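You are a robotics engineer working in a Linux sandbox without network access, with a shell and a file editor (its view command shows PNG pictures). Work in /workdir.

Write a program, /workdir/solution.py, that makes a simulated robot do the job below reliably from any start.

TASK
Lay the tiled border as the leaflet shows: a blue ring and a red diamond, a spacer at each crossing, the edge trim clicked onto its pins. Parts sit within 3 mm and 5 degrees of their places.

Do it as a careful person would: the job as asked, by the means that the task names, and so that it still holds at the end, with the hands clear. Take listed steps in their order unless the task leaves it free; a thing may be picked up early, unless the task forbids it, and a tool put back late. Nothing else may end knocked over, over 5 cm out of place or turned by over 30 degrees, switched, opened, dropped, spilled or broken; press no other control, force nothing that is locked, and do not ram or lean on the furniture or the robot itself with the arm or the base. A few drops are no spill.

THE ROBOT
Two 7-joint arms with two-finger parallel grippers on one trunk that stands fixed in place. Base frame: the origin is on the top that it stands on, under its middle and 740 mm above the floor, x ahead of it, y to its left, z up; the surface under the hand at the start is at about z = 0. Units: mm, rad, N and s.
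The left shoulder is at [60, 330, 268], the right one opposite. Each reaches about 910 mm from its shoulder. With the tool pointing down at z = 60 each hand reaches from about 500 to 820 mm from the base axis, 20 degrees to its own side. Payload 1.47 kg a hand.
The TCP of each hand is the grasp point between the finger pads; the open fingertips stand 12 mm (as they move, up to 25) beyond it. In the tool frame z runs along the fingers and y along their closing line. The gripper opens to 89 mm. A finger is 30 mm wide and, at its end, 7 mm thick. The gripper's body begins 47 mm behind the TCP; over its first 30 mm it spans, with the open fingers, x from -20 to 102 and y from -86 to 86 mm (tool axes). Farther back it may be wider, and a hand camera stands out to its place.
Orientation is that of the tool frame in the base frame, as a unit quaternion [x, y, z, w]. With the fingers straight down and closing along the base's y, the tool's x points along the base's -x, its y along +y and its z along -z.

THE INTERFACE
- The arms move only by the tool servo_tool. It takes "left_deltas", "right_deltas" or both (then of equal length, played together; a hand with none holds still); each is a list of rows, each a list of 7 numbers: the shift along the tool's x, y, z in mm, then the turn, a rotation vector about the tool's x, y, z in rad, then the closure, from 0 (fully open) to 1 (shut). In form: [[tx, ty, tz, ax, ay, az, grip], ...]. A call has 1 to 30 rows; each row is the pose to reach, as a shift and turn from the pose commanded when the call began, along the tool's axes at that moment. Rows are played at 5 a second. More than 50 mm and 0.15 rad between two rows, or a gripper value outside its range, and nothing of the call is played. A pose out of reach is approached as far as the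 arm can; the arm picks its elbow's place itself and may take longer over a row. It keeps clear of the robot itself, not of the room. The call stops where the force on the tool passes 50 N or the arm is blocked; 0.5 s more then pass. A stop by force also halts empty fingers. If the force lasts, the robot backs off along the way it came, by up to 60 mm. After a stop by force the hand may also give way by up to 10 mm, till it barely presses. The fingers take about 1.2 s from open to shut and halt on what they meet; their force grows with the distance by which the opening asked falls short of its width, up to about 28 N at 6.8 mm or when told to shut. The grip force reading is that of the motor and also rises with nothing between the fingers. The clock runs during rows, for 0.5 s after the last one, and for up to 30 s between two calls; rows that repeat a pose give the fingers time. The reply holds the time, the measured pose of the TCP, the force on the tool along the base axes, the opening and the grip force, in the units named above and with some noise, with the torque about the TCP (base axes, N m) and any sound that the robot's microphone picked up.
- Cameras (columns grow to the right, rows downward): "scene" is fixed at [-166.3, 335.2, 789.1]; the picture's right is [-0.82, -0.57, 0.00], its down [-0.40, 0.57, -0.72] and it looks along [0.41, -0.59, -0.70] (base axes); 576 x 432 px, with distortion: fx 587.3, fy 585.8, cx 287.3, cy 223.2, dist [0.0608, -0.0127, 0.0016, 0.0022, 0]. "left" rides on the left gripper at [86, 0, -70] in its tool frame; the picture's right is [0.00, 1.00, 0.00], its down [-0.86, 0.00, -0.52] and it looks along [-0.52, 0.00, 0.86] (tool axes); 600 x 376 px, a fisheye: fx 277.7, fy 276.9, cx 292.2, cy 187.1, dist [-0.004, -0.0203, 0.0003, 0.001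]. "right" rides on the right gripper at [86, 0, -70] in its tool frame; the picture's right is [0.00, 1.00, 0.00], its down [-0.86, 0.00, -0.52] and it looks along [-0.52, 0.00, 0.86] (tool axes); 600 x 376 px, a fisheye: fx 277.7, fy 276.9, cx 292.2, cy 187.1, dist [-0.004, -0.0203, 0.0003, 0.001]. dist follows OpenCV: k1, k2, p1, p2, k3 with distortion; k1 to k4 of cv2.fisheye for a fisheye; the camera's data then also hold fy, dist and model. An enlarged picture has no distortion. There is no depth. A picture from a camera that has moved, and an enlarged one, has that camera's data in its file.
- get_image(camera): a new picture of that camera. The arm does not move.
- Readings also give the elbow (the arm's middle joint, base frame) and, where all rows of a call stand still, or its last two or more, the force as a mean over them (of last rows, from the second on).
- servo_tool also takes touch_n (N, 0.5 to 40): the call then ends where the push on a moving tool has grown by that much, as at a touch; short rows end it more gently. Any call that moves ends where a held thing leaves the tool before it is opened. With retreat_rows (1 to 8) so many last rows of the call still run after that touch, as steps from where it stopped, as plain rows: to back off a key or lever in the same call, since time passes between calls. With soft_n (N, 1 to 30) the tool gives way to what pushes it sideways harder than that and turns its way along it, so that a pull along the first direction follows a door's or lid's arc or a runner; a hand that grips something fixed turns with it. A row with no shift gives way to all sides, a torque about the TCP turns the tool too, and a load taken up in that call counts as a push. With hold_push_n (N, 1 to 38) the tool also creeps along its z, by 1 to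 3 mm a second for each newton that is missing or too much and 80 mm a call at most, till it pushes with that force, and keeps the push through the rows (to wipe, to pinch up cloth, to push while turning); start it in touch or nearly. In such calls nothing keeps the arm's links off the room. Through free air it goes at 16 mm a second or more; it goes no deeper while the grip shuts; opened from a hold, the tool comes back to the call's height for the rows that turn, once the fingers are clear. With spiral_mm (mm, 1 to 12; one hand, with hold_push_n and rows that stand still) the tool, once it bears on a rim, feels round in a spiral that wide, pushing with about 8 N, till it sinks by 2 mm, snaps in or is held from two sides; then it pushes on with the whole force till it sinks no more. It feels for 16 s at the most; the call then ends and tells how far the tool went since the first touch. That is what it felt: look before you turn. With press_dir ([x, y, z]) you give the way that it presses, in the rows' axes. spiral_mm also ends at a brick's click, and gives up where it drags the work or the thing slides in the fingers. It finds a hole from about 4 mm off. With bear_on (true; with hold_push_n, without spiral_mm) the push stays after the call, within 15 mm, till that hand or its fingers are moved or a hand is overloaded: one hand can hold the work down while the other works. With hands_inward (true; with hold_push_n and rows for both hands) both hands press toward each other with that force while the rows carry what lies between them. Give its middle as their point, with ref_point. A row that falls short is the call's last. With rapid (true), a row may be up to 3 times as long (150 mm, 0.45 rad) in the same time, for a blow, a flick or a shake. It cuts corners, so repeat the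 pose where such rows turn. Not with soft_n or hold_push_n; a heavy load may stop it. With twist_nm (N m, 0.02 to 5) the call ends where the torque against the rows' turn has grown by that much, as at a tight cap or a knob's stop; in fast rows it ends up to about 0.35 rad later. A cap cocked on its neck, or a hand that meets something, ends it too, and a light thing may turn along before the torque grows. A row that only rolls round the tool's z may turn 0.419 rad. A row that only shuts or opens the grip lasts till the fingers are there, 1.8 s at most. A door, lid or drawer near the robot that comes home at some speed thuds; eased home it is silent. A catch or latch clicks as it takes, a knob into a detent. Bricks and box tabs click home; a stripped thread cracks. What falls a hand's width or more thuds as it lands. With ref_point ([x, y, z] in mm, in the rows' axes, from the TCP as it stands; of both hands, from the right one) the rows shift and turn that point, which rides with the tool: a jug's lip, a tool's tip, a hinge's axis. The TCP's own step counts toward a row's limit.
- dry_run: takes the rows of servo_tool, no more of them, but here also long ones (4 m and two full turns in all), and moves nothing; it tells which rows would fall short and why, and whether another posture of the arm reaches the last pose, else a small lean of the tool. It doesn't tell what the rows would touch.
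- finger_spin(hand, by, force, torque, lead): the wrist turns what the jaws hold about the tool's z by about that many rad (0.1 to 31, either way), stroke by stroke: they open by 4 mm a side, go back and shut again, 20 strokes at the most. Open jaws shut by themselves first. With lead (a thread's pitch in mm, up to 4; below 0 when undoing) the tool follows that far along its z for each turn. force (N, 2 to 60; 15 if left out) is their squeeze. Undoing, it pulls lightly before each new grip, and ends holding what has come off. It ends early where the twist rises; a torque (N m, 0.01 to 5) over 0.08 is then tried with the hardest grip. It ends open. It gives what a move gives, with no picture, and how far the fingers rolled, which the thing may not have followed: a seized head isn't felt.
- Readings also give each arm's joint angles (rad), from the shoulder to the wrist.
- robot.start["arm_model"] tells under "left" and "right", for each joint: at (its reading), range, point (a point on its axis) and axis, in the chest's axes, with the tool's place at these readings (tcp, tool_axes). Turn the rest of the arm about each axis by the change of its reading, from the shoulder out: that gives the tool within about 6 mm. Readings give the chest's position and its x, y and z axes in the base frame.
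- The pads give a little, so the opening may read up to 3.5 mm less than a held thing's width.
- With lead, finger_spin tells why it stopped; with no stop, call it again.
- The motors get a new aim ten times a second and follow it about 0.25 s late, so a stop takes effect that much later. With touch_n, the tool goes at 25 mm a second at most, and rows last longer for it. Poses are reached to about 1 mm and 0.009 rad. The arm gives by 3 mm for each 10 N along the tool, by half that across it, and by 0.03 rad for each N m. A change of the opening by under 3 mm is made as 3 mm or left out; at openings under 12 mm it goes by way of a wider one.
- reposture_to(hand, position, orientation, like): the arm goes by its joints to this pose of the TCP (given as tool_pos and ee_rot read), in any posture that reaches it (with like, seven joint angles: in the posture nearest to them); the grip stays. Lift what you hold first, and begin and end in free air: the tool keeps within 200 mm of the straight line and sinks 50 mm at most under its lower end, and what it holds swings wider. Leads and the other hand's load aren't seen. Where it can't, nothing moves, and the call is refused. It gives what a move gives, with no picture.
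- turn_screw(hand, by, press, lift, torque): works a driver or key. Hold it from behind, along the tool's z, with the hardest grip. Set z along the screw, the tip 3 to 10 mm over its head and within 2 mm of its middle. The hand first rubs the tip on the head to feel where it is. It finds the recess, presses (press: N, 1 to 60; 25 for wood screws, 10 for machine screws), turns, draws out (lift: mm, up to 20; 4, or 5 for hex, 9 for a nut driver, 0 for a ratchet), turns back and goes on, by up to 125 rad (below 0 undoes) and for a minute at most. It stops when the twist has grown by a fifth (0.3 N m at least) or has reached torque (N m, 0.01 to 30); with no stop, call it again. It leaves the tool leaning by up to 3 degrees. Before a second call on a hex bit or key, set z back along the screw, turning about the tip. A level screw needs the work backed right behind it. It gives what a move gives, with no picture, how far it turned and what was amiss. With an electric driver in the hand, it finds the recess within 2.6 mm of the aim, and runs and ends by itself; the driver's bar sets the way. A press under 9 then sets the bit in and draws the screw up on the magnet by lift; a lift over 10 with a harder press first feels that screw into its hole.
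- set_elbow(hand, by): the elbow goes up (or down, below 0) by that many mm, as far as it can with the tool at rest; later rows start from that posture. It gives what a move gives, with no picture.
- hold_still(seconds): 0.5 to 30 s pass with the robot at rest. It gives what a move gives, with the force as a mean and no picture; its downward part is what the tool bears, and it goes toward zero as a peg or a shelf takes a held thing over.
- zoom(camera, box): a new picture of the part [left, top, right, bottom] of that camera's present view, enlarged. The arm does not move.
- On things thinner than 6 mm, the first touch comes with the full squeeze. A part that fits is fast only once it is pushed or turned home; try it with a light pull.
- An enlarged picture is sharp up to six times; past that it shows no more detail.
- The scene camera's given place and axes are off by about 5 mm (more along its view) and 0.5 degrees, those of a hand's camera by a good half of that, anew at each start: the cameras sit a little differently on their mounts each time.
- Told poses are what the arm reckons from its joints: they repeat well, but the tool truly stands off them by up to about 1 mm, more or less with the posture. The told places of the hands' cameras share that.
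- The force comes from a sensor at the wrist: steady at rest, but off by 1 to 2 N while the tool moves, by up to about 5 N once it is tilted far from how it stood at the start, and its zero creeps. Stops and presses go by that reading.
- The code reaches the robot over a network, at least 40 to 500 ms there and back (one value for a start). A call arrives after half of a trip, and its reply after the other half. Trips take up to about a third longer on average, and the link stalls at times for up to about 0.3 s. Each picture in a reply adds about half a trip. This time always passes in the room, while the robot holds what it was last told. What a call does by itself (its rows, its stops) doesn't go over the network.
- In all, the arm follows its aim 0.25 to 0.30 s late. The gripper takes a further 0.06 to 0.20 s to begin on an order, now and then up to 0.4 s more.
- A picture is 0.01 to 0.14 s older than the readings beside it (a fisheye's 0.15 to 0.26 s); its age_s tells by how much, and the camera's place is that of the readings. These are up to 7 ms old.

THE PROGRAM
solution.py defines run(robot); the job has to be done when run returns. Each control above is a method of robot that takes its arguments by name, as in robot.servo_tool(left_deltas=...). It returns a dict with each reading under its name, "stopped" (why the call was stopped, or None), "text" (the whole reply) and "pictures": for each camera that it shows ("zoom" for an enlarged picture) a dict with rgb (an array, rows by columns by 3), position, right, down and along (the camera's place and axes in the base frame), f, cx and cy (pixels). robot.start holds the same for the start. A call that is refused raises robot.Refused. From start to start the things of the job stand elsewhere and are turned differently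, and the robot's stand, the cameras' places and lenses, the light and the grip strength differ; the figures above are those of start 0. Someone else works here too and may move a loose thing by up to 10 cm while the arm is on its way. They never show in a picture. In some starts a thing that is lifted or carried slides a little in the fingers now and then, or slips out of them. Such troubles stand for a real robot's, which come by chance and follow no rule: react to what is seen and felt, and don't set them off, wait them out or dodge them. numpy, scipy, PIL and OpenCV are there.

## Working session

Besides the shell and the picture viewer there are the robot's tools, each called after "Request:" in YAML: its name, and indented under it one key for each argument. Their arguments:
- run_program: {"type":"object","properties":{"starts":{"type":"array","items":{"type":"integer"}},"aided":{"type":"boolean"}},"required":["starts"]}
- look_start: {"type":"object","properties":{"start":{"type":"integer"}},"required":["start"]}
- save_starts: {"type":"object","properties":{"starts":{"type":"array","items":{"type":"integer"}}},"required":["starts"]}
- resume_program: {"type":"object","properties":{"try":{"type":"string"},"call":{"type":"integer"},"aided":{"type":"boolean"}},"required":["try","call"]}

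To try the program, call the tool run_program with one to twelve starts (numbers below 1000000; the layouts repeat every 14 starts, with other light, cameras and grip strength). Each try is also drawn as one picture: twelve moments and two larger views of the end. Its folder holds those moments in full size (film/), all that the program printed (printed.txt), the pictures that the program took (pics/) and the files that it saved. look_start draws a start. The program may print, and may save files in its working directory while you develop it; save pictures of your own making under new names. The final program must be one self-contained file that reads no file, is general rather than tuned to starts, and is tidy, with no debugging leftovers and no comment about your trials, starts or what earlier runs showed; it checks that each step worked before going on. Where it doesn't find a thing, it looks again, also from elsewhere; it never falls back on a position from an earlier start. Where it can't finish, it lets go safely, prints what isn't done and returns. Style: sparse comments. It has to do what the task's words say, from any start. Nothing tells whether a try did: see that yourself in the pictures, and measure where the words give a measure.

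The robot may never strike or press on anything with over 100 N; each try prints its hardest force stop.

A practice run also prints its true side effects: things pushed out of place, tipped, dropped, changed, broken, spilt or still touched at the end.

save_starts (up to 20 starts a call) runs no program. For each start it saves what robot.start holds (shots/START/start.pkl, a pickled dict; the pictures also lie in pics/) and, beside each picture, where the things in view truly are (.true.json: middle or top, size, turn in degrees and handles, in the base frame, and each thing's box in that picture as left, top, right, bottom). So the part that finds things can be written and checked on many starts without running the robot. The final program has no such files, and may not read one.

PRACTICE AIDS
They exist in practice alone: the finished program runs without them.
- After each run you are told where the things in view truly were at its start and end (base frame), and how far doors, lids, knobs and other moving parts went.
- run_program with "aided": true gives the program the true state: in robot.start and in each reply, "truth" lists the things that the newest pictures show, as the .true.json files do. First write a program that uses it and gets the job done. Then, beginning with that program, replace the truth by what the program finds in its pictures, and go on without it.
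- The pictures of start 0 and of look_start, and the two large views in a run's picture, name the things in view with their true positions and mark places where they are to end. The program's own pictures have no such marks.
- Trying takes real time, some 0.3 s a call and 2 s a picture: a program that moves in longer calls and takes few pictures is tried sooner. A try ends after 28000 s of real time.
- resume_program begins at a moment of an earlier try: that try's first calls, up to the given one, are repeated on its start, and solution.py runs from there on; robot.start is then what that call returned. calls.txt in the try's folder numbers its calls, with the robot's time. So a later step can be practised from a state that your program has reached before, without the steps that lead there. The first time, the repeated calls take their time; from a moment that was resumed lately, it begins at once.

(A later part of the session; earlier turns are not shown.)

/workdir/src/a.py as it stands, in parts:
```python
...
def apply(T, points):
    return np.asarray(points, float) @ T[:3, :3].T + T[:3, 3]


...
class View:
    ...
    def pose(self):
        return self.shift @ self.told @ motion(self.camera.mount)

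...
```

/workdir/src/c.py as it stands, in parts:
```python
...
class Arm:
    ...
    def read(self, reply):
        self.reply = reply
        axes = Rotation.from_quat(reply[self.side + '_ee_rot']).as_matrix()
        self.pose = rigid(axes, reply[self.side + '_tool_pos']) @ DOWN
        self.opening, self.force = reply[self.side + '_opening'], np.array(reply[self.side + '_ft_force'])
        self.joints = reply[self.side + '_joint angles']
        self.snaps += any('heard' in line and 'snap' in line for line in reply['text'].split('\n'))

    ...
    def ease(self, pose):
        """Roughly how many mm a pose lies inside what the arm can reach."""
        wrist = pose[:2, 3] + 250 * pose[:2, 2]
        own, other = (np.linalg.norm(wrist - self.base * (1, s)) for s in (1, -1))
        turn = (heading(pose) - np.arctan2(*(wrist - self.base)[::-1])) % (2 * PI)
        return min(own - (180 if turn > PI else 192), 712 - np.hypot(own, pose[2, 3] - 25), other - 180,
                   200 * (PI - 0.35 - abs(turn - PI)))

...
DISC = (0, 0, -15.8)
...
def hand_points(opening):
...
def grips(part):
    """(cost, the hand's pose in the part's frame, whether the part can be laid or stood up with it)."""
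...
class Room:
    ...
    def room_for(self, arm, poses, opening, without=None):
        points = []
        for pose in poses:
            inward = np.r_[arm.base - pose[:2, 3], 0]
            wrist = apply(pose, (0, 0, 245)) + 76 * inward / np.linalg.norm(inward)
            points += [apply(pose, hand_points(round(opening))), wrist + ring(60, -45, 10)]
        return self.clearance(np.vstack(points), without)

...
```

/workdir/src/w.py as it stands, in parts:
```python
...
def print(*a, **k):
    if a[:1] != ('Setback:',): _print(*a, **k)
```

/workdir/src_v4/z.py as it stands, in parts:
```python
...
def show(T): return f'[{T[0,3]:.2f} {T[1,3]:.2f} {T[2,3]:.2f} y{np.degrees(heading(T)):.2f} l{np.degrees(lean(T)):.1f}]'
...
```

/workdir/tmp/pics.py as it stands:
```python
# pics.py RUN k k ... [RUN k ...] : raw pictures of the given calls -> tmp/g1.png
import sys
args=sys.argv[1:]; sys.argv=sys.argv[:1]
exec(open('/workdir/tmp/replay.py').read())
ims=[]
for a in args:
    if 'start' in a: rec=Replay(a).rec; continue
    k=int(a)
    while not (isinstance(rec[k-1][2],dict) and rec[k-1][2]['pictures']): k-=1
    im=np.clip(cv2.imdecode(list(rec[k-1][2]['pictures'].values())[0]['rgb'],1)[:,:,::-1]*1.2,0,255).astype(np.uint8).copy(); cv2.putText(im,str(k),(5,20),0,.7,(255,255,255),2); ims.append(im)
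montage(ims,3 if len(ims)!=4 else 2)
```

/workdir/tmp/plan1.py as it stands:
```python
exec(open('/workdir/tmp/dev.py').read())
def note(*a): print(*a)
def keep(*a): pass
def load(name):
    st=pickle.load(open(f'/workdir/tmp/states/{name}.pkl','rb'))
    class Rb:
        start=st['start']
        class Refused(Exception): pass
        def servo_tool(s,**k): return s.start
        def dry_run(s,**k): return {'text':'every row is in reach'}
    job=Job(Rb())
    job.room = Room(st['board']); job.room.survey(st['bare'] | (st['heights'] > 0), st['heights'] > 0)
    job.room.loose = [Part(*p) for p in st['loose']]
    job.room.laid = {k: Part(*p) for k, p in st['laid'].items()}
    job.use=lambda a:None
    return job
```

Request:
run_program:
  starts: [54,55,56,57,58,59,60,61]

```text
start 54: the program ran to its end; ended at 1153 s after 890 calls; force stops 0; side effects: none; picture: runs/037_start54/film.png
truly, at the start (base frame, mm): blue cement tile middle [390.0, -140.0, 8.0], turned 5.0 degrees; blue cement tile middle [191.0, -633.0, 8.0], turned -123.0 degrees; blue cement tile middle [272.0, -13.0, 8.0], turned 101.0 degrees; blue cement tile middle [173.0, -526.0, 8.0], turned 168.0 degrees; red cement tile middle [397.0, -497.0, 8.0], turned 102.0 degrees; red cement tile middle [317.0, -93.0, 8.0], turned -166.0 degrees; red cement tile middle [294.0, -522.0, 8.0], turned -10.0 degrees; red cement tile middle [410.0, -35.0, 8.0], turned -112.0 degrees; green cross spacer middle [88.0, -229.0, 13.0], turned -86.0 degrees; green cross spacer middle [211.0, -171.0, 13.0], turned -66.0 degrees; green cross spacer middle [255.0, -76.0, 13.0], turned -85.0 degrees; front edge trim middle [156.0, -315.0, 8.0], turned -82.0 degrees; leaflet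 middle [555.0, -344.0, 133.0], turned -85.0 degrees; red handwheel middle [360.0, 130.0, 11.0], turned -90.0 degrees; chrome cover dome middle [275.0, 90.0, 12.0], turned -90.0 degrees; brass bonnet middle [190.0, 105.0, 29.0], turned -90.0 degrees
truly, at the end (base frame, mm): blue cement tile middle [279.0, -250.0, 20.0], turned -90.0 degrees; blue cement tile middle [332.0, -304.0, 20.0], turned 90.0 degrees; blue cement tile middle [332.0, -250.0, 20.0], turned -180.0 degrees; blue cement tile middle [280.0, -303.0, 20.0], turned 0.0 degrees; red cement tile middle [332.0, -410.0, 20.0], turned 90.0 degrees; red cement tile middle [280.0, -357.0, 20.0], turned -90.0 degrees; red cement tile middle [332.0, -357.0, 20.0], turned 180.0 degrees; red cement tile middle [278.0, -410.0, 20.0], turned 0.0 degrees; green cross spacer middle [306.0, -276.0, 32.0], turned -90.0 degrees; green cross spacer middle [306.0, -383.0, 32.0], turned -1.0 degrees; green cross spacer middle [306.0, -330.0, 32.0], turned -90.0 degrees; front edge trim middle [246.0, -330.0, 20.0], turned -90.0 degrees; blue index button middle [270.0, 175.0, 7.0], turned -90.0 degrees; red handwheel middle [360.0, 130.0, 11.0], turned -90.0 degrees; chrome cover dome middle [275.0, 90.0, 12.0], turned -90.0 degrees; brown union nut middle [175.0, 330.0, 12.0], turned -90.0 degrees
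The border is laid.

start 55: the program ran to its end; ended at 1087 s after 740 calls; force stops 0; side effects: none; picture: runs/037_start55/film.png
truly, at the start (base frame, mm): blue cement tile middle [423.0, -94.0, 8.0], turned -1.0 degrees; blue cement tile middle [262.0, -581.0, 8.0], turned -88.0 degrees; blue cement tile middle [327.0, 23.0, 8.0], turned 82.0 degrees; blue cement tile middle [195.0, -476.0, 8.0], turned -170.0 degrees; red cement tile middle [436.0, -477.0, 8.0], turned 99.0 degrees; red cement tile middle [344.0, -82.0, 8.0], turned -162.0 degrees; red cement tile middle [346.0, -509.0, 8.0], turned 16.0 degrees; red cement tile middle [472.0, 17.0, 8.0], turned -107.0 degrees; green cross spacer middle [208.0, -119.0, 13.0], turned -70.0 degrees; green cross spacer middle [206.0, -40.0, 13.0], turned -75.0 degrees; green cross spacer middle [154.0, -11.0, 13.0], turned -41.0 degrees; front edge trim middle [179.0, -264.0, 8.0], turned -91.0 degrees; leaflet middle [600.0, -250.0, 133.0], turned -96.0 degrees; chrome cover dome middle [325.0, 140.0, 12.0], turned -90.0 degrees; red handwheel middle [410.0, 180.0, 11.0], turned -90.0 degrees; brass bonnet middle [240.0, 155.0, 29.0], turned -90.0 degrees
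truly, at the end (base frame, mm): blue cement tile middle [329.0, -201.0, 20.0], turned -90.0 degrees; blue cement tile middle [382.0, -255.0, 20.0], turned 90.0 degrees; blue cement tile middle [382.0, -201.0, 20.0], turned -180.0 degrees; blue cement tile middle [329.0, -255.0, 20.0], turned 0.0 degrees; red cement tile middle [382.0, -307.0, 20.0], turned -180.0 degrees; red cement tile middle [329.0, -307.0, 20.0], turned -90.0 degrees; red cement tile middle [329.0, -360.0, 20.0], turned 0.0 degrees; red cement tile middle [382.0, -360.0, 20.0], turned 90.0 degrees; green cross spacer middle [356.0, -228.0, 32.0], turned 90.0 degrees; green cross spacer middle [355.0, -333.0, 32.0], turned -90.0 degrees; green cross spacer middle [355.0, -281.0, 32.0], turned -90.0 degrees; front edge trim middle [296.0, -280.0, 20.0], turned -90.0 degrees; chrome cover dome middle [325.0, 140.0, 12.0], turned -90.0 degrees; brass bonnet middle [240.0, 155.0, 29.0], turned -90.0 degrees; red handwheel middle [410.0, 180.0, 11.0], turned -90.0 degrees; leaflet middle [614.0, 425.0, 133.0], turned -90.0 degrees
The border is laid.

start 56: the program ran to its end; ended at 1335 s after 659 calls; force stops 0; side effects: none; picture: runs/037_start56/film.png
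truly, at the start (base frame, mm): blue cement tile middle [381.0, -54.0, 8.0], turned -10.0 degrees; blue cement tile middle [215.0, -500.0, 8.0], turned -68.0 degrees; blue cement tile middle [271.0, 63.0, 8.0], turned 74.0 degrees; blue cement tile middle [194.0, -414.0, 8.0], turned -179.0 degrees; red cement tile middle [402.0, -422.0, 8.0], turned 85.0 degrees; red cement tile middle [289.0, -38.0, 8.0], turned 157.0 degrees; red cement tile middle [285.0, -420.0, 8.0], turned -2.0 degrees; red cement tile middle [383.0, 71.0, 8.0], turned -107.0 degrees; green cross spacer middle [143.0, -113.0, 13.0], turned -90.0 degrees; green cross spacer middle [117.0, -57.0, 13.0], turned -96.0 degrees; green cross spacer middle [215.0, -47.0, 13.0], turned -63.0 degrees; front edge trim middle [189.0, -198.0, 8.0], turned -94.0 degrees; leaflet middle [562.0, -228.0, 133.0], turned -92.0 degrees; chrome cover dome middle [275.0, 190.0, 12.0], turned -90.0 degrees; red handwheel middle [360.0, 230.0, 11.0], turned -90.0 degrees
truly, at the end (base frame, mm): blue cement tile middle [332.0, -150.0, 20.0], turned -180.0 degrees; blue cement tile middle [278.0, -150.0, 20.0], turned -89.0 degrees; blue cement tile middle [332.0, -203.0, 20.0], turned 90.0 degrees; blue cement tile middle [263.0, -201.0, 20.0], turned 2.0 degrees; red cement tile middle [277.0, -260.0, 20.0], turned -91.0 degrees; red cement tile middle [332.0, -310.0, 20.0], turned 90.0 degrees; red cement tile middle [332.0, -257.0, 20.0], turned 180.0 degrees; red cement tile middle [279.0, -310.0, 20.0], turned -1.0 degrees; green cross spacer middle [294.0, -226.0, 29.0], turned -76.0 degrees; green cross spacer middle [120.0, -56.0, 13.0], turned -95.0 degrees; green cross spacer middle [215.0, -47.0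, 13.0], turned -63.0 degrees; front edge trim middle [189.0, -198.0, 8.0], turned -94.0 degrees; chrome cover dome middle [275.0, 190.0, 12.0], turned -90.0 degrees; blue index button middle [270.0, 275.0, 7.0], turned -90.0 degrees; brass bonnet middle [190.0, 205.0, 29.0], turned -90.0 degrees; leaflet middle [564.0, 475.0, 133.0], turned -90.0 degrees
Not done: 3 spacers, the trim, the last check

start 57: the program ran to its end; ended at 1223 s after 604 calls; force stops 0; side effects: none; picture: runs/037_start57/film.png
truly, at the start (base frame, mm): blue cement tile middle [373.0, -44.0, 8.0], turned 1.0 degrees; blue cement tile middle [370.0, -543.0, 8.0], turned -89.0 degrees; blue cement tile middle [288.0, 73.0, 8.0], turned 82.0 degrees; blue cement tile middle [219.0, -443.0, 8.0], turned -177.0 degrees; red cement tile middle [373.0, -466.0, 8.0], turned 86.0 degrees; red cement tile middle [266.0, -6.0, 8.0], turned 176.0 degrees; red cement tile middle [294.0, -430.0, 8.0], turned 1.0 degrees; red cement tile middle [385.0, 53.0, 8.0], turned -94.0 degrees; green cross spacer middle [202.0, -70.0, 13.0], turned -54.0 degrees; green cross spacer middle [107.0, -22.0, 13.0], turned -75.0 degrees; green cross spacer middle [143.0, 91.0, 13.0], turned -64.0 degrees; front edge trim middle [196.0, -228.0, 8.0], turned -90.0 degrees; leaflet middle [533.0, -273.0, 133.0], turned -91.0 degrees; chrome cover dome middle [275.0, 190.0, 12.0], turned -90.0 degrees; red handwheel middle [360.0, 230.0, 11.0], turned -90.0 degrees; brass bonnet middle [190.0, 205.0, 29.0], turned -90.0 degrees
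truly, at the end (base frame, mm): blue cement tile middle [279.0, -201.0, 20.0], turned 2.0 degrees; blue cement tile middle [332.0, -200.0, 20.0], turned 90.0 degrees; blue cement tile middle [332.0, -150.0, 20.0], turned 180.0 degrees; blue cement tile middle [279.0, -150.0, 20.0], turned -90.0 degrees; red cement tile middle [277.0, -251.0, 20.0], turned -88.0 degrees; red cement tile middle [332.0, -310.0, 20.0], turned 90.0 degrees; red cement tile middle [277.0, -310.0, 20.0], turned 0.0 degrees; red cement tile middle [332.0, -250.0, 20.0], turned 180.0 degrees; green cross spacer middle [202.0, -70.0, 13.0], turned -54.0 degrees; green cross spacer middle [304.0, -278.0, 30.0], turned -88.0 degrees; green cross spacer middle [143.0, 91.0, 13.0], turned -64.0 degrees; front edge trim middle [196.0, -228.0, 8.0], turned -90.0 degrees; chrome cover dome middle [275.0, 190.0, 12.0], turned -90.0 degrees; brass bonnet middle [190.0, 205.0, 29.0], turned -90.0 degrees
Not done: 3 spacers, the trim, the last check

start 58: the program ran to its end; ended at 1646 s after 1122 calls; force stops 1, the hardest at 50 N; side effects: none; picture: runs/037_start58/film.png
truly, at the start (base frame, mm): blue cement tile middle [378.0, -57.0, 8.0], turned 2.0 degrees; blue cement tile middle [316.0, -514.0, 8.0], turned -85.0 degrees; blue cement tile middle [273.0, 37.0, 8.0], turned 99.0 degrees; blue cement tile middle [220.0, -417.0, 8.0], turned -151.0 degrees; red cement tile middle [405.0, -435.0, 8.0], turned 101.0 degrees; red cement tile middle [290.0, -48.0, 8.0], turned 172.0 degrees; red cement tile middle [298.0, -432.0, 8.0], turned 4.0 degrees; red cement tile middle [370.0, 91.0, 8.0], turned -105.0 degrees; green cross spacer middle [180.0, -58.0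, 13.0], turned -106.0 degrees; green cross spacer middle [110.0, -80.0, 13.0], turned -85.0 degrees; green cross spacer middle [205.0, 109.0, 13.0], turned -76.0 degrees; front edge trim middle [166.0, -216.0, 8.0], turned -87.0 degrees; leaflet middle [551.0, -165.0, 133.0], turned -84.0 degrees; red handwheel middle [360.0, 230.0, 11.0], turned -90.0 degrees; chrome cover dome middle [275.0, 190.0, 12.0], turned -90.0 degrees; brass bonnet middle [190.0, 205.0, 29.0], turned -90.0 degrees
truly, at the end (base frame, mm): blue cement tile middle [332.0, -150.0, 20.0], turned -180.0 degrees; blue cement tile middle [279.0, -150.0, 20.0], turned -90.0 degrees; blue cement tile middle [332.0, -204.0, 20.0], turned 90.0 degrees; blue cement tile middle [280.0, -203.0, 20.0], turned 0.0 degrees; red cement tile middle [332.0, -257.0, 20.0], turned -180.0 degrees; red cement tile middle [280.0, -258.0, 20.0], turned -90.0 degrees; red cement tile middle [280.0, -310.0, 20.0], turned 0.0 degrees; red cement tile middle [332.0, -310.0, 20.0], turned 90.0 degrees; green cross spacer middle [306.0, -177.0, 32.0], turned -90.0 degrees; green cross spacer middle [306.0, -230.0, 32.0], turned 90.0 degrees; green cross spacer middle [306.0, -284.0, 32.0], turned -90.0 degrees; front edge trim middle [246.0, -230.0, 20.0], turned 90.0 degrees; red handwheel middle [360.0, 230.0, 11.0], turned -90.0 degrees; chrome cover dome middle [275.0, 190.0, 12.0], turned -90.0 degrees; brass bonnet middle [190.0, 205.0, 29.0], turned -90.0 degrees; leaflet middle [564.0, 475.0, 133.0], turned -90.0 degrees
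The border is laid.

start 59: the program ran to its end; ended at 1576 s after 1160 calls; force stops 1, the hardest at 50 N; side effects: none; picture: runs/037_start59/film.png
truly, at the start (base frame, mm): blue cement tile middle [390.0, -40.0, 8.0], turned 3.0 degrees; blue cement tile middle [305.0, -509.0, 8.0], turned -86.0 degrees; blue cement tile middle [314.0, 79.0, 8.0], turned 104.0 degrees; blue cement tile middle [219.0, -467.0, 8.0], turned -179.0 degrees; red cement tile middle [379.0, -453.0, 8.0], turned 73.0 degrees; red cement tile middle [283.0, -1.0, 8.0], turned 176.0 degrees; red cement tile middle [292.0, -410.0, 8.0], turned -7.0 degrees; red cement tile middle [447.0, 53.0, 8.0], turned -59.0 degrees; green cross spacer middle [227.0, -61.0, 13.0], turned -90.0 degrees; green cross spacer middle [159.0, 33.0, 13.0], turned -106.0 degrees; green cross spacer middle [75.0, -66.0, 13.0], turned -75.0 degrees; front edge trim middle [169.0, -177.0, 8.0], turned -86.0 degrees; leaflet middle [531.0, -225.0, 133.0], turned -90.0 degrees; chrome cover dome middle [275.0, 190.0, 12.0], turned -90.0 degrees; red handwheel middle [360.0, 230.0, 11.0], turned -90.0 degrees
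truly, at the end (base frame, mm): blue cement tile middle [332.0, -150.0, 20.0], turned -180.0 degrees; blue cement tile middle [279.0, -150.0, 20.0], turned -90.0 degrees; blue cement tile middle [332.0, -204.0, 20.0], turned 90.0 degrees; blue cement tile middle [279.0, -204.0, 20.0], turned 0.0 degrees; red cement tile middle [279.0, -310.0, 20.0], turned 0.0 degrees; red cement tile middle [332.0, -310.0, 20.0], turned 90.0 degrees; red cement tile middle [332.0, -257.0, 20.0], turned 180.0 degrees; red cement tile middle [279.0, -257.0, 20.0], turned -90.0 degrees; green cross spacer middle [306.0, -231.0, 32.0], turned -90.0 degrees; green cross spacer middle [306.0, -176.0, 32.0], turned -90.0 degrees; green cross spacer middle [306.0, -284.0, 32.0], turned -180.0 degrees; front edge trim middle [246.0, -230.0, 20.0], turned -90.0 degrees; red handwheel middle [360.0, 230.0, 11.0], turned -90.0 degrees; chrome cover dome middle [275.0, 190.0, 12.0], turned -90.0 degrees; blue index button middle [270.0, 275.0, 7.0], turned -90.0 degrees; brass bonnet middle [190.0, 205.0, 29.0], turned -90.0 degrees
The border is laid.

start 60: the program ran to its end; ended at 1224 s after 740 calls; force stops 0; side effects: none; picture: runs/037_start60/film.png
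truly, at the start (base frame, mm): blue cement tile middle [429.0, -94.0, 8.0], turned 18.0 degrees; blue cement tile middle [413.0, -586.0, 8.0], turned -76.0 degrees; blue cement tile middle [368.0, -16.0, 8.0], turned 89.0 degrees; blue cement tile middle [238.0, -504.0, 8.0], turned -165.0 degrees; red cement tile middle [443.0, -458.0, 8.0], turned 90.0 degrees; red cement tile middle [333.0, -97.0, 8.0], turned -169.0 degrees; red cement tile middle [337.0, -498.0, 8.0], turned -27.0 degrees; red cement tile middle [579.0, -60.0, 8.0], turned -93.0 degrees; green cross spacer middle [262.0, -119.0, 13.0], turned -68.0 degrees; green cross spacer middle [184.0, -106.0, 13.0], turned -54.0 degrees; green cross spacer middle [155.0, -6.0, 13.0], turned -50.0 degrees; front edge trim middle [178.0, -249.0, 8.0], turned -80.0 degrees; leaflet middle [601.0, -320.0, 133.0], turned -95.0 degrees; red handwheel middle [410.0, 180.0, 11.0], turned -90.0 degrees; chrome cover dome middle [325.0, 140.0, 12.0], turned -90.0 degrees; brass bonnet middle [240.0, 155.0, 29.0], turned -90.0 degrees
truly, at the end (base frame, mm): blue cement tile middle [328.0, -254.0, 20.0], turned 0.0 degrees; blue cement tile middle [382.0, -200.0, 20.0], turned 180.0 degrees; blue cement tile middle [382.0, -254.0, 20.0], turned 90.0 degrees; blue cement tile middle [329.0, -200.0, 20.0], turned -90.0 degrees; red cement tile middle [328.0, -307.0, 20.0], turned -90.0 degrees; red cement tile middle [382.0, -307.0, 20.0], turned -180.0 degrees; red cement tile middle [382.0, -360.0, 20.0], turned 90.0 degrees; red cement tile middle [328.0, -360.0, 20.0], turned 0.0 degrees; green cross spacer middle [356.0, -333.0, 32.0], turned -90.0 degrees; green cross spacer middle [356.0, -227.0,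 32.0], turned 0.0 degrees; green cross spacer middle [355.0, -281.0, 32.0], turned -90.0 degrees; front edge trim middle [296.0, -280.0, 20.0], turned -90.0 degrees; blue index button middle [320.0, 225.0, 7.0], turned -90.0 degrees; chrome cover dome middle [325.0, 140.0, 12.0], turned -90.0 degrees; red handwheel middle [410.0, 180.0, 11.0], turned -90.0 degrees; brass bonnet middle [240.0, 155.0, 29.0], turned -90.0 degrees
The border is laid.

start 61: the program ran to its end; ended at 1557 s after 999 calls; force stops 0; side effects: none; picture: runs/037_start61/film.png
truly, at the start (base frame, mm): blue cement tile middle [379.0, -25.0, 8.0], turned -8.0 degrees; blue cement tile middle [227.0, -496.0, 8.0], turned -103.0 degrees; blue cement tile middle [289.0, 92.0, 8.0], turned 70.0 degrees; blue cement tile middle [176.0, -417.0, 8.0], turned 164.0 degrees; red cement tile middle [380.0, -421.0, 8.0], turned 88.0 degrees; red cement tile middle [278.0, -26.0, 8.0], turned 164.0 degrees; red cement tile middle [282.0, -409.0, 8.0], turned -14.0 degrees; red cement tile middle [396.0, 49.0, 8.0], turned -91.0 degrees; green cross spacer middle [192.0, -96.0, 13.0], turned -101.0 degrees; green cross spacer middle [137.0, -52.0, 13.0], turned -69.0 degrees; green cross spacer middle [109.0, 23.0, 13.0], turned -92.0 degrees; front edge trim middle [180.0, -258.0, 8.0], turned -95.0 degrees; leaflet middle [560.0, -195.0, 133.0], turned -93.0 degrees; red handwheel middle [360.0, 230.0, 11.0], turned -90.0 degrees; chrome cover dome middle [275.0, 190.0, 12.0], turned -90.0 degrees
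truly, at the end (base frame, mm): blue cement tile middle [279.0, -150.0, 20.0], turned -90.0 degrees; blue cement tile middle [332.0, -150.0, 20.0], turned -180.0 degrees; blue cement tile middle [332.0, -203.0, 20.0], turned 90.0 degrees; blue cement tile middle [279.0, -203.0, 20.0], turned 0.0 degrees; red cement tile middle [279.0, -257.0, 20.0], turned -90.0 degrees; red cement tile middle [332.0, -310.0, 20.0], turned 90.0 degrees; red cement tile middle [279.0, -310.0, 20.0], turned 1.0 degrees; red cement tile middle [332.0, -257.0, 20.0], turned 180.0 degrees; green cross spacer middle [305.0, -283.0, 32.0], turned -91.0 degrees; green cross spacer middle [306.0, -176.0, 32.0], turned 91.0 degrees; green cross spacer middle [306.0, -230.0, 32.0], turned -179.0 degrees; front edge trim middle [246.0, -230.0, 21.0], turned -90.0 degrees; red handwheel middle [360.0, 230.0, 11.0], turned -90.0 degrees; chrome cover dome middle [275.0, 190.0, 12.0], turned -90.0 degrees; blue index button middle [270.0, 275.0, 7.0], turned -90.0 degrees; brass bonnet middle [190.0, 205.0, 29.0], turned -90.0 degrees
Not done: the trim, the last check
```

```bash
cd /workdir && cat > tmp/lg.sh <<'E'
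#!/bin/bash
# lg.sh RUN from to [pattern]
awk -v a=${2:-0} -v b=${3:-99999} '$1>=a && $1<=b' /workdir/runs/$1*/log.txt | grep -E "${4:-TROUBLE|lost|drag|INJECT|plan |spot|grip|down|HEARD|press|touch|trim|unseat}" | grep -v "stopped on its way" | sed -E 's/(\.[0-9])[0-9]/\1/g; s/ +/ /g' | cut -c1-150
E
chmod +x tmp/lg.sh; grep -n INJECT runs/037_start56/log.txt | tail -1; tmp/lg.sh 037_start56 440 600 | head -40; echo; grep -n INJECT runs/037_start57/log.txt | tail -1; tmp/lg.sh 037_start57 400 560 | head -30; echo; grep "cut" runs/037_start5[89]/log.txt | grep -v "held thing" | cut -c1-250; tmp/lg.sh 037_start61 800 999 | head -60
```

```text
248:468 INJECT spacer [295.30 -249.51 60.50 y0.12 l0.0]
440 spot spacer [118.2 -57.3 25.5 y-5.3 l0.0] 0.9 moved 0.1
444 grip 9.5 27.5
446 INJECT spacer [118.2 -57.3 60.5 y-5.3 l0.0]
456 lost spacer top 128 [121.0 -56.3 24.7 y-5.4 l1.7] 0.9
458 plan right spacer [144.2 -113.3 25.5 y0.0 l0.0] pick [139.3 -108.4 40.9 y135.0 l0.0] -> 0 [306.8 -283.4 44.5 y0.2 l0.0]
462 spot spacer [144.4 -112.9 25.5 y-0.6 l0.0] 1.0 moved 0.4
466 grip 9.5 27.7
468 INJECT spacer [295.3 -249.5 60.5 y0.1 l0.0]
478 lost spacer top 128 [296.8 -229.5 44.9 y7.1 l46.9] 0.9
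478 TROUBLE a part is out of reach 
501 drag spacer [296.8 -229.5 44.9 y7.1 l46.9] [ 0. 24. 0.]
503 TROUBLE a part had to be drawn clear 
511 lost spacer top 128 [291.8 -231.6 44.3 y4.3 l46.8] 0.9
511 TROUBLE a part is out of reach 
532 drag spacer [291.8 -231.6 44.3 y4.3 l46.8] [ 0. 24. 0.]
534 TROUBLE a part had to be drawn clear 
542 lost spacer top 192 [317.7 -226.7 37.1 y-1.8 l68.8] 0.8
542 TROUBLE a part is out of reach 
565 drag spacer [317.7 -226.7 37.1 y-1.8 l68.8] [-20.7 12. 0. ]
567 TROUBLE a part had to be drawn clear 
575 lost spacer top 128 [312.6 -224.5 35.8 y14.9 l72.4] 0.9
575 TROUBLE a part is out of reach 
596 drag spacer [312.6 -224.5 35.8 y14.9 l72.4] [-12. 20.7 0. ]
598 TROUBLE a part had to be drawn clear 

161:405 INJECT spacer [304.13 -283.16 60.50 y0.13 l0.0]
403 grip 9.6 28.1
405 INJECT spacer [304.1 -283.1 60.5 y0.1 l0.0]
415 lost spacer top 192 [304.0 -297.0 34.3 y-88.4 l80.4] 0.8
415 TROUBLE a part is out of reach 
442 drag spacer [304.0 -297.0 34.3 y-88.4 l80.4] [24. 0. 0.]
444 TROUBLE a part had to be drawn clear 
452 lost spacer top 192 [304.8 -295.4 35.3 y-92.2 l72.5] 0.9
452 TROUBLE a part is out of reach 
473 drag spacer [304.8 -295.4 35.3 y-92.2 l72.5] [12. 20.7 0. ]
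475 TROUBLE a part had to be drawn clear 
483 lost spacer top 256 [304.7 -295.9 32.3 y-85.5 l82.3] 0.9
483 TROUBLE a part is out of reach 
507 drag spacer [304.7 -295.9 32.3 y-85.5 l82.3] [24. 0. 0.]
509 TROUBLE a part had to be drawn clear 
517 lost spacer top 192 [305.4 -295.0 34.7 y-86.4 l76.7] 0.9
517 TROUBLE a part is out of reach 
540 drag spacer [305.4 -295.0 34.7 y-86.4 l76.7] [12. 20.7 0. ]
542 TROUBLE a part had to be drawn clear 
550 lost spacer top 256 [303.5 -291.5 30.8 y-91.4 l86.3] 0.8
550 TROUBLE a part is out of reach 

runs/037_start58/log.txt:598   cut right [192.10 16.90 37.70 y-141.01 l65.8] aim [192.70 16.60 20.77 y-141.27 l65.9] [0.1, 1.1, -0.3] right hand out of reach, approached as far as the arm can: row 7 (row 7: joint 3, 7 at its end (1 is at the shoulder
runs/037_start58/log.txt:600   cut right [191.60 18.00 33.20 y-140.72 l65.3] aim [192.70 16.60 -20.63 y-141.27 l65.9] [0.1, 0.9, -0.4] right hand out of reach, approached as far as the arm can: row 3 (row 3: joint 3, 7 at its end (1 is at the shoulde
runs/037_start58/log.txt:980   cut right [241.40 -231.20 52.40 y-90.16 l0.1] aim [245.90 -229.30 52.20 y-90.00 l0.3] [1.3, 0.8, 2.5] 
runs/037_start58/log.txt:992   cut right [244.40 -230.30 52.70 y-89.84 l0.4] aim [246.30 -229.40 52.20 y-90.00 l0.5] [-0.1, 0.3, -0.4] stops so far: 1, the hardest at 50 N | stopped in row 3 (right hand): the force on the tool passed its limit at 50 
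runs/037_start58/log.txt:1090   cut right [245.90 -230.80 63.20 y-89.35 l0.5] aim [246.21 -230.83 67.64 y-89.61 l0.0] [-0.3, 0.5, -0.7] stops so far: 1, the hardest at 50 N
runs/037_start59/log.txt:1008   cut right [246.50 -230.50 52.60 y-89.60 l0.3] aim [245.87 -230.46 52.60 y-89.60 l0.1] [0.0, 0.3, 0.2] stops so far: 1, the hardest at 50 N | stopped in row 2 (right hand): the force on the tool passed its limit at 50 N
runs/037_start59/log.txt:1012   cut right [238.40 -235.30 52.70 y-89.60 l0.7] aim [247.00 -230.60 52.40 y-89.68 l0.5] [0.1, -0.2, 1.6] stops so far: 1, the hardest at 50 N
runs/037_start59/log.txt:1024   cut right [234.70 -234.20 52.70 y-89.68 l0.7] aim [244.90 -230.50 52.30 y-89.68 l0.5] [0.5, -0.3, 1.2] stops so far: 1, the hardest at 50 N
runs/037_start59/log.txt:1149   cut right [239.80 -233.10 52.80 y-89.60 l0.0] aim [245.98 -230.46 53.90 y-89.60 l0.1] [1.6, 1.5, 2.6] stops so far: 1, the hardest at 50 N
806 lost trim top 13 None 0.6
806 lost trim side 40 [361.1 -229.9 43.1 y-0.1 l0.5] 0.6
808 plan right trim [361.1 -229.9 43.1 y-0.1 l0.5] pick [361.2 -229.9 62.8 y89.8 l0.5] -> None [294.9 -418.1 29.4 y161.9 l62.2]
813 spot trim [360.4 -229.9 43.1 y-0.9 l0.5] 0.3 moved 0.7
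813 TROUBLE a part is not where it was 
819 lost trim top 11 None 0.6
819 lost trim side 1 None 0.6
819 lost trim side 40 None 0.6
825 lost trim top 16 None 0.6
825 lost trim side 1 None 0.6
825 lost trim side 40 [246.9 -232.0 31.8 y-0.1 l4.0] 0.7
825 TROUBLE a part is out of reach 
847 drag trim [246.9 -232.0 31.8 y-0.1 l4.0] [-24. 0. 0.]
849 TROUBLE a part had to be drawn clear 
857 lost trim top 16 None 0.6
857 lost trim side 1 None 0.6
857 lost trim side 40 [230.7 -227.8 29.8 y0.3 l1.5] 0.8
859 plan left trim [230.7 -227.8 29.8 y0.3 l1.5] pick [230.5 -202.3 48.8 y90.3 l1.5] -> None [323.1 -35.8 29.2 y4.7 l62.2]
862 spot trim [230.4 -228.0 30.0 y0.1 l2.0] 0.8 moved 0.4
865 TROUBLE the fingers met something 
877 lost trim top 16 None 0.6
877 lost trim side 1 None 0.6
877 lost trim side 40 [246.5 -219.9 36.4 y0.0 l1.4] 0.6
879 plan left trim [246.5 -219.9 36.4 y0.0 l1.4] pick [247.0 -219.8 56.0 y90.0 l1.4] -> None [323.1 -35.8 29.2 y4.7 l62.2]
882 spot trim [247.3 -219.9 35.9 y0.0 l1.3] 0.7 moved 0.7
886 grip 0.0 21.7
886 TROUBLE the grip missed 
894 lost trim top 16 None 0.6
894 lost trim side 1 [246.9 -216.8 35.2 y0.2 l4.3] 0.6
894 lost trim side 40 [230.4 -226.7 29.4 y0.3 l1.6] 0.8
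896 plan left trim [230.4 -226.7 29.4 y0.3 l1.6] pick [230.5 -226.1 49.0 y90.3 l1.6] -> None [323.1 -35.8 29.2 y4.7 l62.2]
899 spot trim [230.3 -227.0 29.6 y0.2 l3.0] 0.8 moved 0.4
902 TROUBLE the fingers met something 
913 lost trim top 16 None 0.6
913 lost trim side 1 None 0.6
913 lost trim side 40 [246.3 -219.9 36.2 y0.0 l1.5] 0.6
915 plan left trim [246.3 -219.9 36.2 y0.0 l1.5] pick [246.9 -244.8 56.1 y90.0 l1.5] -> None [323.1 -35.8 29.2 y4.7 l62.2]
918 spot trim [247.6 -219.9 35.7 y0.0 l1.4] 0.7 moved 1.3
922 grip 0.0 22.3
922 TROUBLE the grip missed 
930 lost trim top 16 None 0.6
930 lost trim side 1 None 0.6
930 lost trim side 40 [230.4 -226.6 29.2 y0.2 l1.7] 0.7
932 plan left trim [230.4 -226.6 29.2 y0.2 l1.7] pick [230.3 -176.0 47.5 y90.2 l1.7] -> None [241.4 -41.4 29.4 y-161.9 l62.2]
935 spot trim [230.4 -226.6 29.6 y0.2 l1.5] 0.8 moved 0.1
938 TROUBLE the fingers met something 
947 lost trim top 17 None 0.6
947 lost trim side 1 [230.3 -227.1 30.1 y0.3 l2.3] 0.7
956 plan right trim [230.3 -227.1 30.1 y0.3 l2.3] pick [230.5 -201.4 48.9 y-89.6 l2.3] -> None [241.4 -41.4 29.4 y-161.9 l62.2]
960 spot trim [229.5 -227.0 30.3 y-0.5 l2.3] 0.6 moved 0.9
963 TROUBLE the fingers met something 
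970 lost trim top 16 None 0.6
970 lost trim side 1 None 0.6
970 lost trim side 40 [230.0 -232.6 26.6 y0.0 l1.4] 0.6
972 plan right trim [230.0 -232.6 26.6 y0.0 l1.4] pick [229.5 -207.7 46.3 y-89.9 l1.4] -> None [241.4 -41.4 29.4 y-161.9 l62.2]
975 spot trim [228.7 -232.1 26.4 y-0.9 l2.4] 0.6 moved 1.4
978 TROUBLE the fingers met something 
985 lost trim top 16 None 0.6
985 lost trim side 1 [228.9 -234.8 25.0 y-0.7 l2.4] 0.6
985 lost trim side 40 [228.9 -234.8 25.0 y-0.7 l2.4] 0.6
```

```bash
cd /workdir && tmp/lg.sh 037_start61 780 806 . | tail -12; python3 tmp/pics.py 037_start56 478 037_start57 415 037_start61 803 806 819 825
```

```text
796 stock 
799 elbow left [ 45. 552.9] [-60.9, 432.8, 519.9]
806 lost trim top 13 None 0.6
806 lost trim side 40 [361.1 -229.9 43.1 y-0.1 l0.5] 0.6
806 newly covered [666.7 -375.8 0.0 y0.0 l0.0] [610.7 37.9 0.0 y0.0 l0.0]
```

View /workdir/tmp/g1.png

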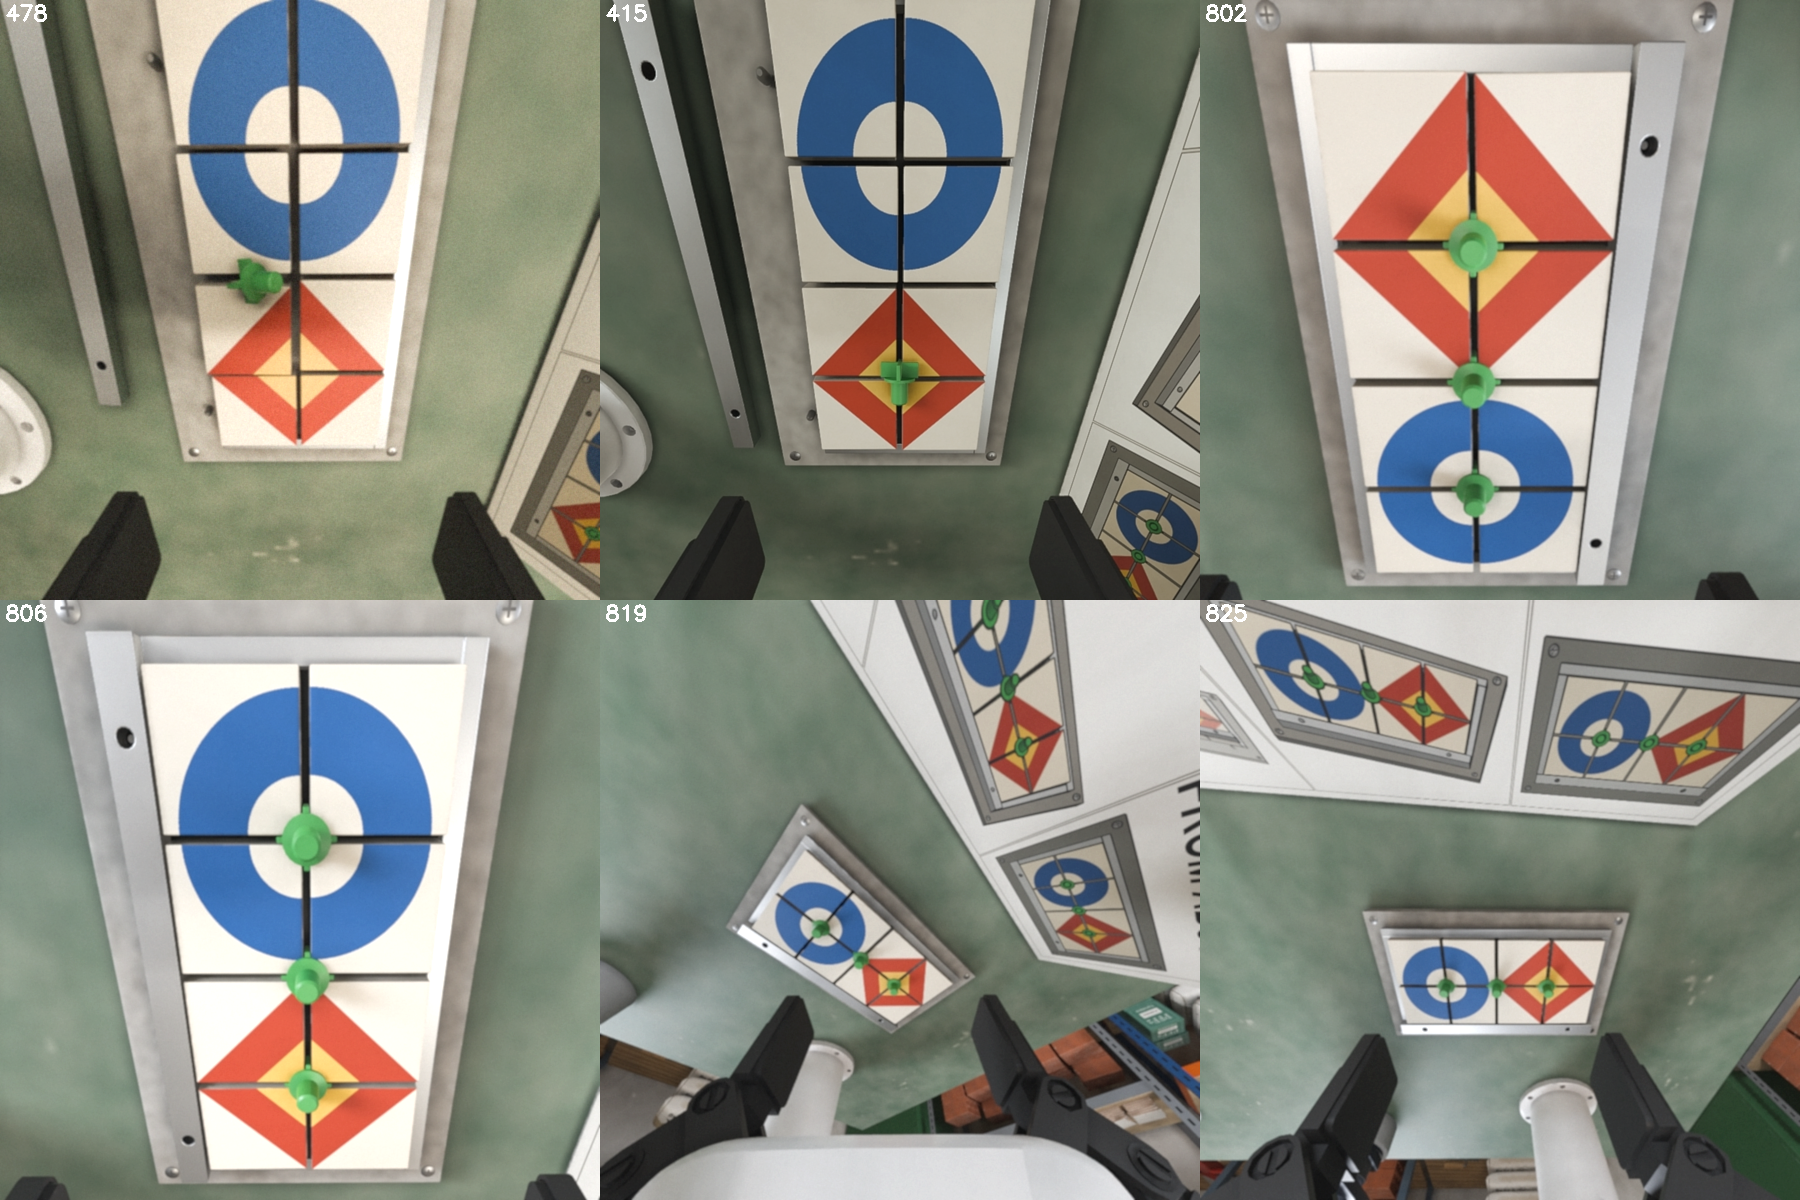

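```bash
cd /workdir && tmp/lg.sh 037_start61 720 780 | tail -12; python3 tmp/state.py 037_start56 478 037_start57 415 2>&1 | tail -2; cat > tmp/p1.py <<'E'
exec(open('/workdir/tmp/plan1.py').read())
for name in ('037_start56_478','037_start57_415'):
  job=load(name); room=job.room
  part=[p for p in room.loose if not p.grounded][0]
  print(show(part.pose),apply(part.pose,DISC))
  for arm in job.arms[:1]:
    for c,g,f in grips(part):
        pick=part.pose@g
        print(arm.side,round(c,1),f,show(pick),round(arm.ease(pick)),round(room.room_for(arm,[pick],30,part),1),apply(pick,hand_points(30))[:,2].min().round(1))
E
python3 tmp/p1.py
```

```text
738 lost trim top 12 None 0.6
738 lost trim side 1 None 0.6
738 lost trim side 40 [230.0 -235.5 27.7 y0.0 l0.8] 0.6
740 plan left trim [230.0 -235.5 27.7 y0.0 l0.8] pick [230.2 -210.7 47.6 y90.0 l0.8] -> None [323.1 -35.8 29.2 y4.7 l62.2]
743 spot trim [229.5 -235.3 27.8 y-0.1 l1.9] 0.6 moved 0.6
746 TROUBLE the fingers met something 
753 lost trim top 16 None 0.6
753 lost trim side 1 None 0.6
753 lost trim side 40 None 0.6
777 lost trim top 14 None 0.6
777 lost trim side 1 None 0.6
777 lost trim side 40 None 0.6
037_start56 478 t 833.6 laid 8 loose ['spacer', 'trim', 'spacer', 'spacer'] carrying None lost None
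037_start57 415 t 690.0 laid 8 loose ['spacer', 'spacer', 'trim', 'spacer'] carrying None lost None
[296.80 -229.55 44.98 yaw 7.16 lean 46.90] [ 285.39 -231.28   34.18]
right 0 True [291.60 -230.34 55.16 yaw -171.37 lean 20.05] 144 0.0 26.5
right 0.5 True [291.32 -230.38 55.56 yaw -171.37 lean 25.78] 166 0.0 26.5
right 0.5 True [292.66 -230.18 54.87 yaw -171.37 lean 14.32] 121 0.0 26.9
right 10 False [285.39 -231.28 51.84 yaw -171.37 lean 0.00] 54 0.0 26.8
right 11 False [278.32 -232.35 54.85 yaw -171.37 lean 17.19] -23 0.0 26.5
right 16 False [285.39 -231.28 57.34 yaw -171.37 lean 0.00] 54 4.3 32.3
right 10 False [285.39 -231.28 51.84 yaw 8.63 lean 0.00] -18 0.0 26.8
right 11 False [292.47 -230.20 54.85 yaw 8.63 lean 17.19] -30 0.0 26.5
right 16 False [285.39 -231.28 57.34 yaw 8.63 lean 0.00] -18 4.3 32.3
[304.07 -297.06 34.37 yaw -88.45 lean 80.37] [ 304.   -281.49   31.73]
right 0 True [304.03 -287.77 52.71 yaw 90.26 lean 20.05] 56 0.0 24.1
right 0.5 True [304.03 -287.48 53.11 yaw 90.26 lean 25.78] 61 0.0 24.1
right 0.5 True [304.03 -288.83 52.41 yaw 90.26 lean 14.32] 53 0.0 24.5
right 10 False [304.00 -281.49 49.39 yaw 90.26 lean 0.00] 57 0.0 24.4
right 11 False [303.96 -274.33 52.40 yaw 90.26 lean 17.19] 84 0.0 24.1
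right 16 False [304.00 -281.49 54.89 yaw 90.26 lean 0.00] 57 1.9 29.9
right 10 False [304.00 -281.49 49.39 yaw -89.74 lean 0.00] 69 0.0 24.4
right 11 False [304.03 -288.64 52.40 yaw -89.74 lean 17.19] 67 0.0 24.1
right 16 False [304.00 -281.49 54.89 yaw -89.74 lean 0.00] 69 1.9 29.9
```

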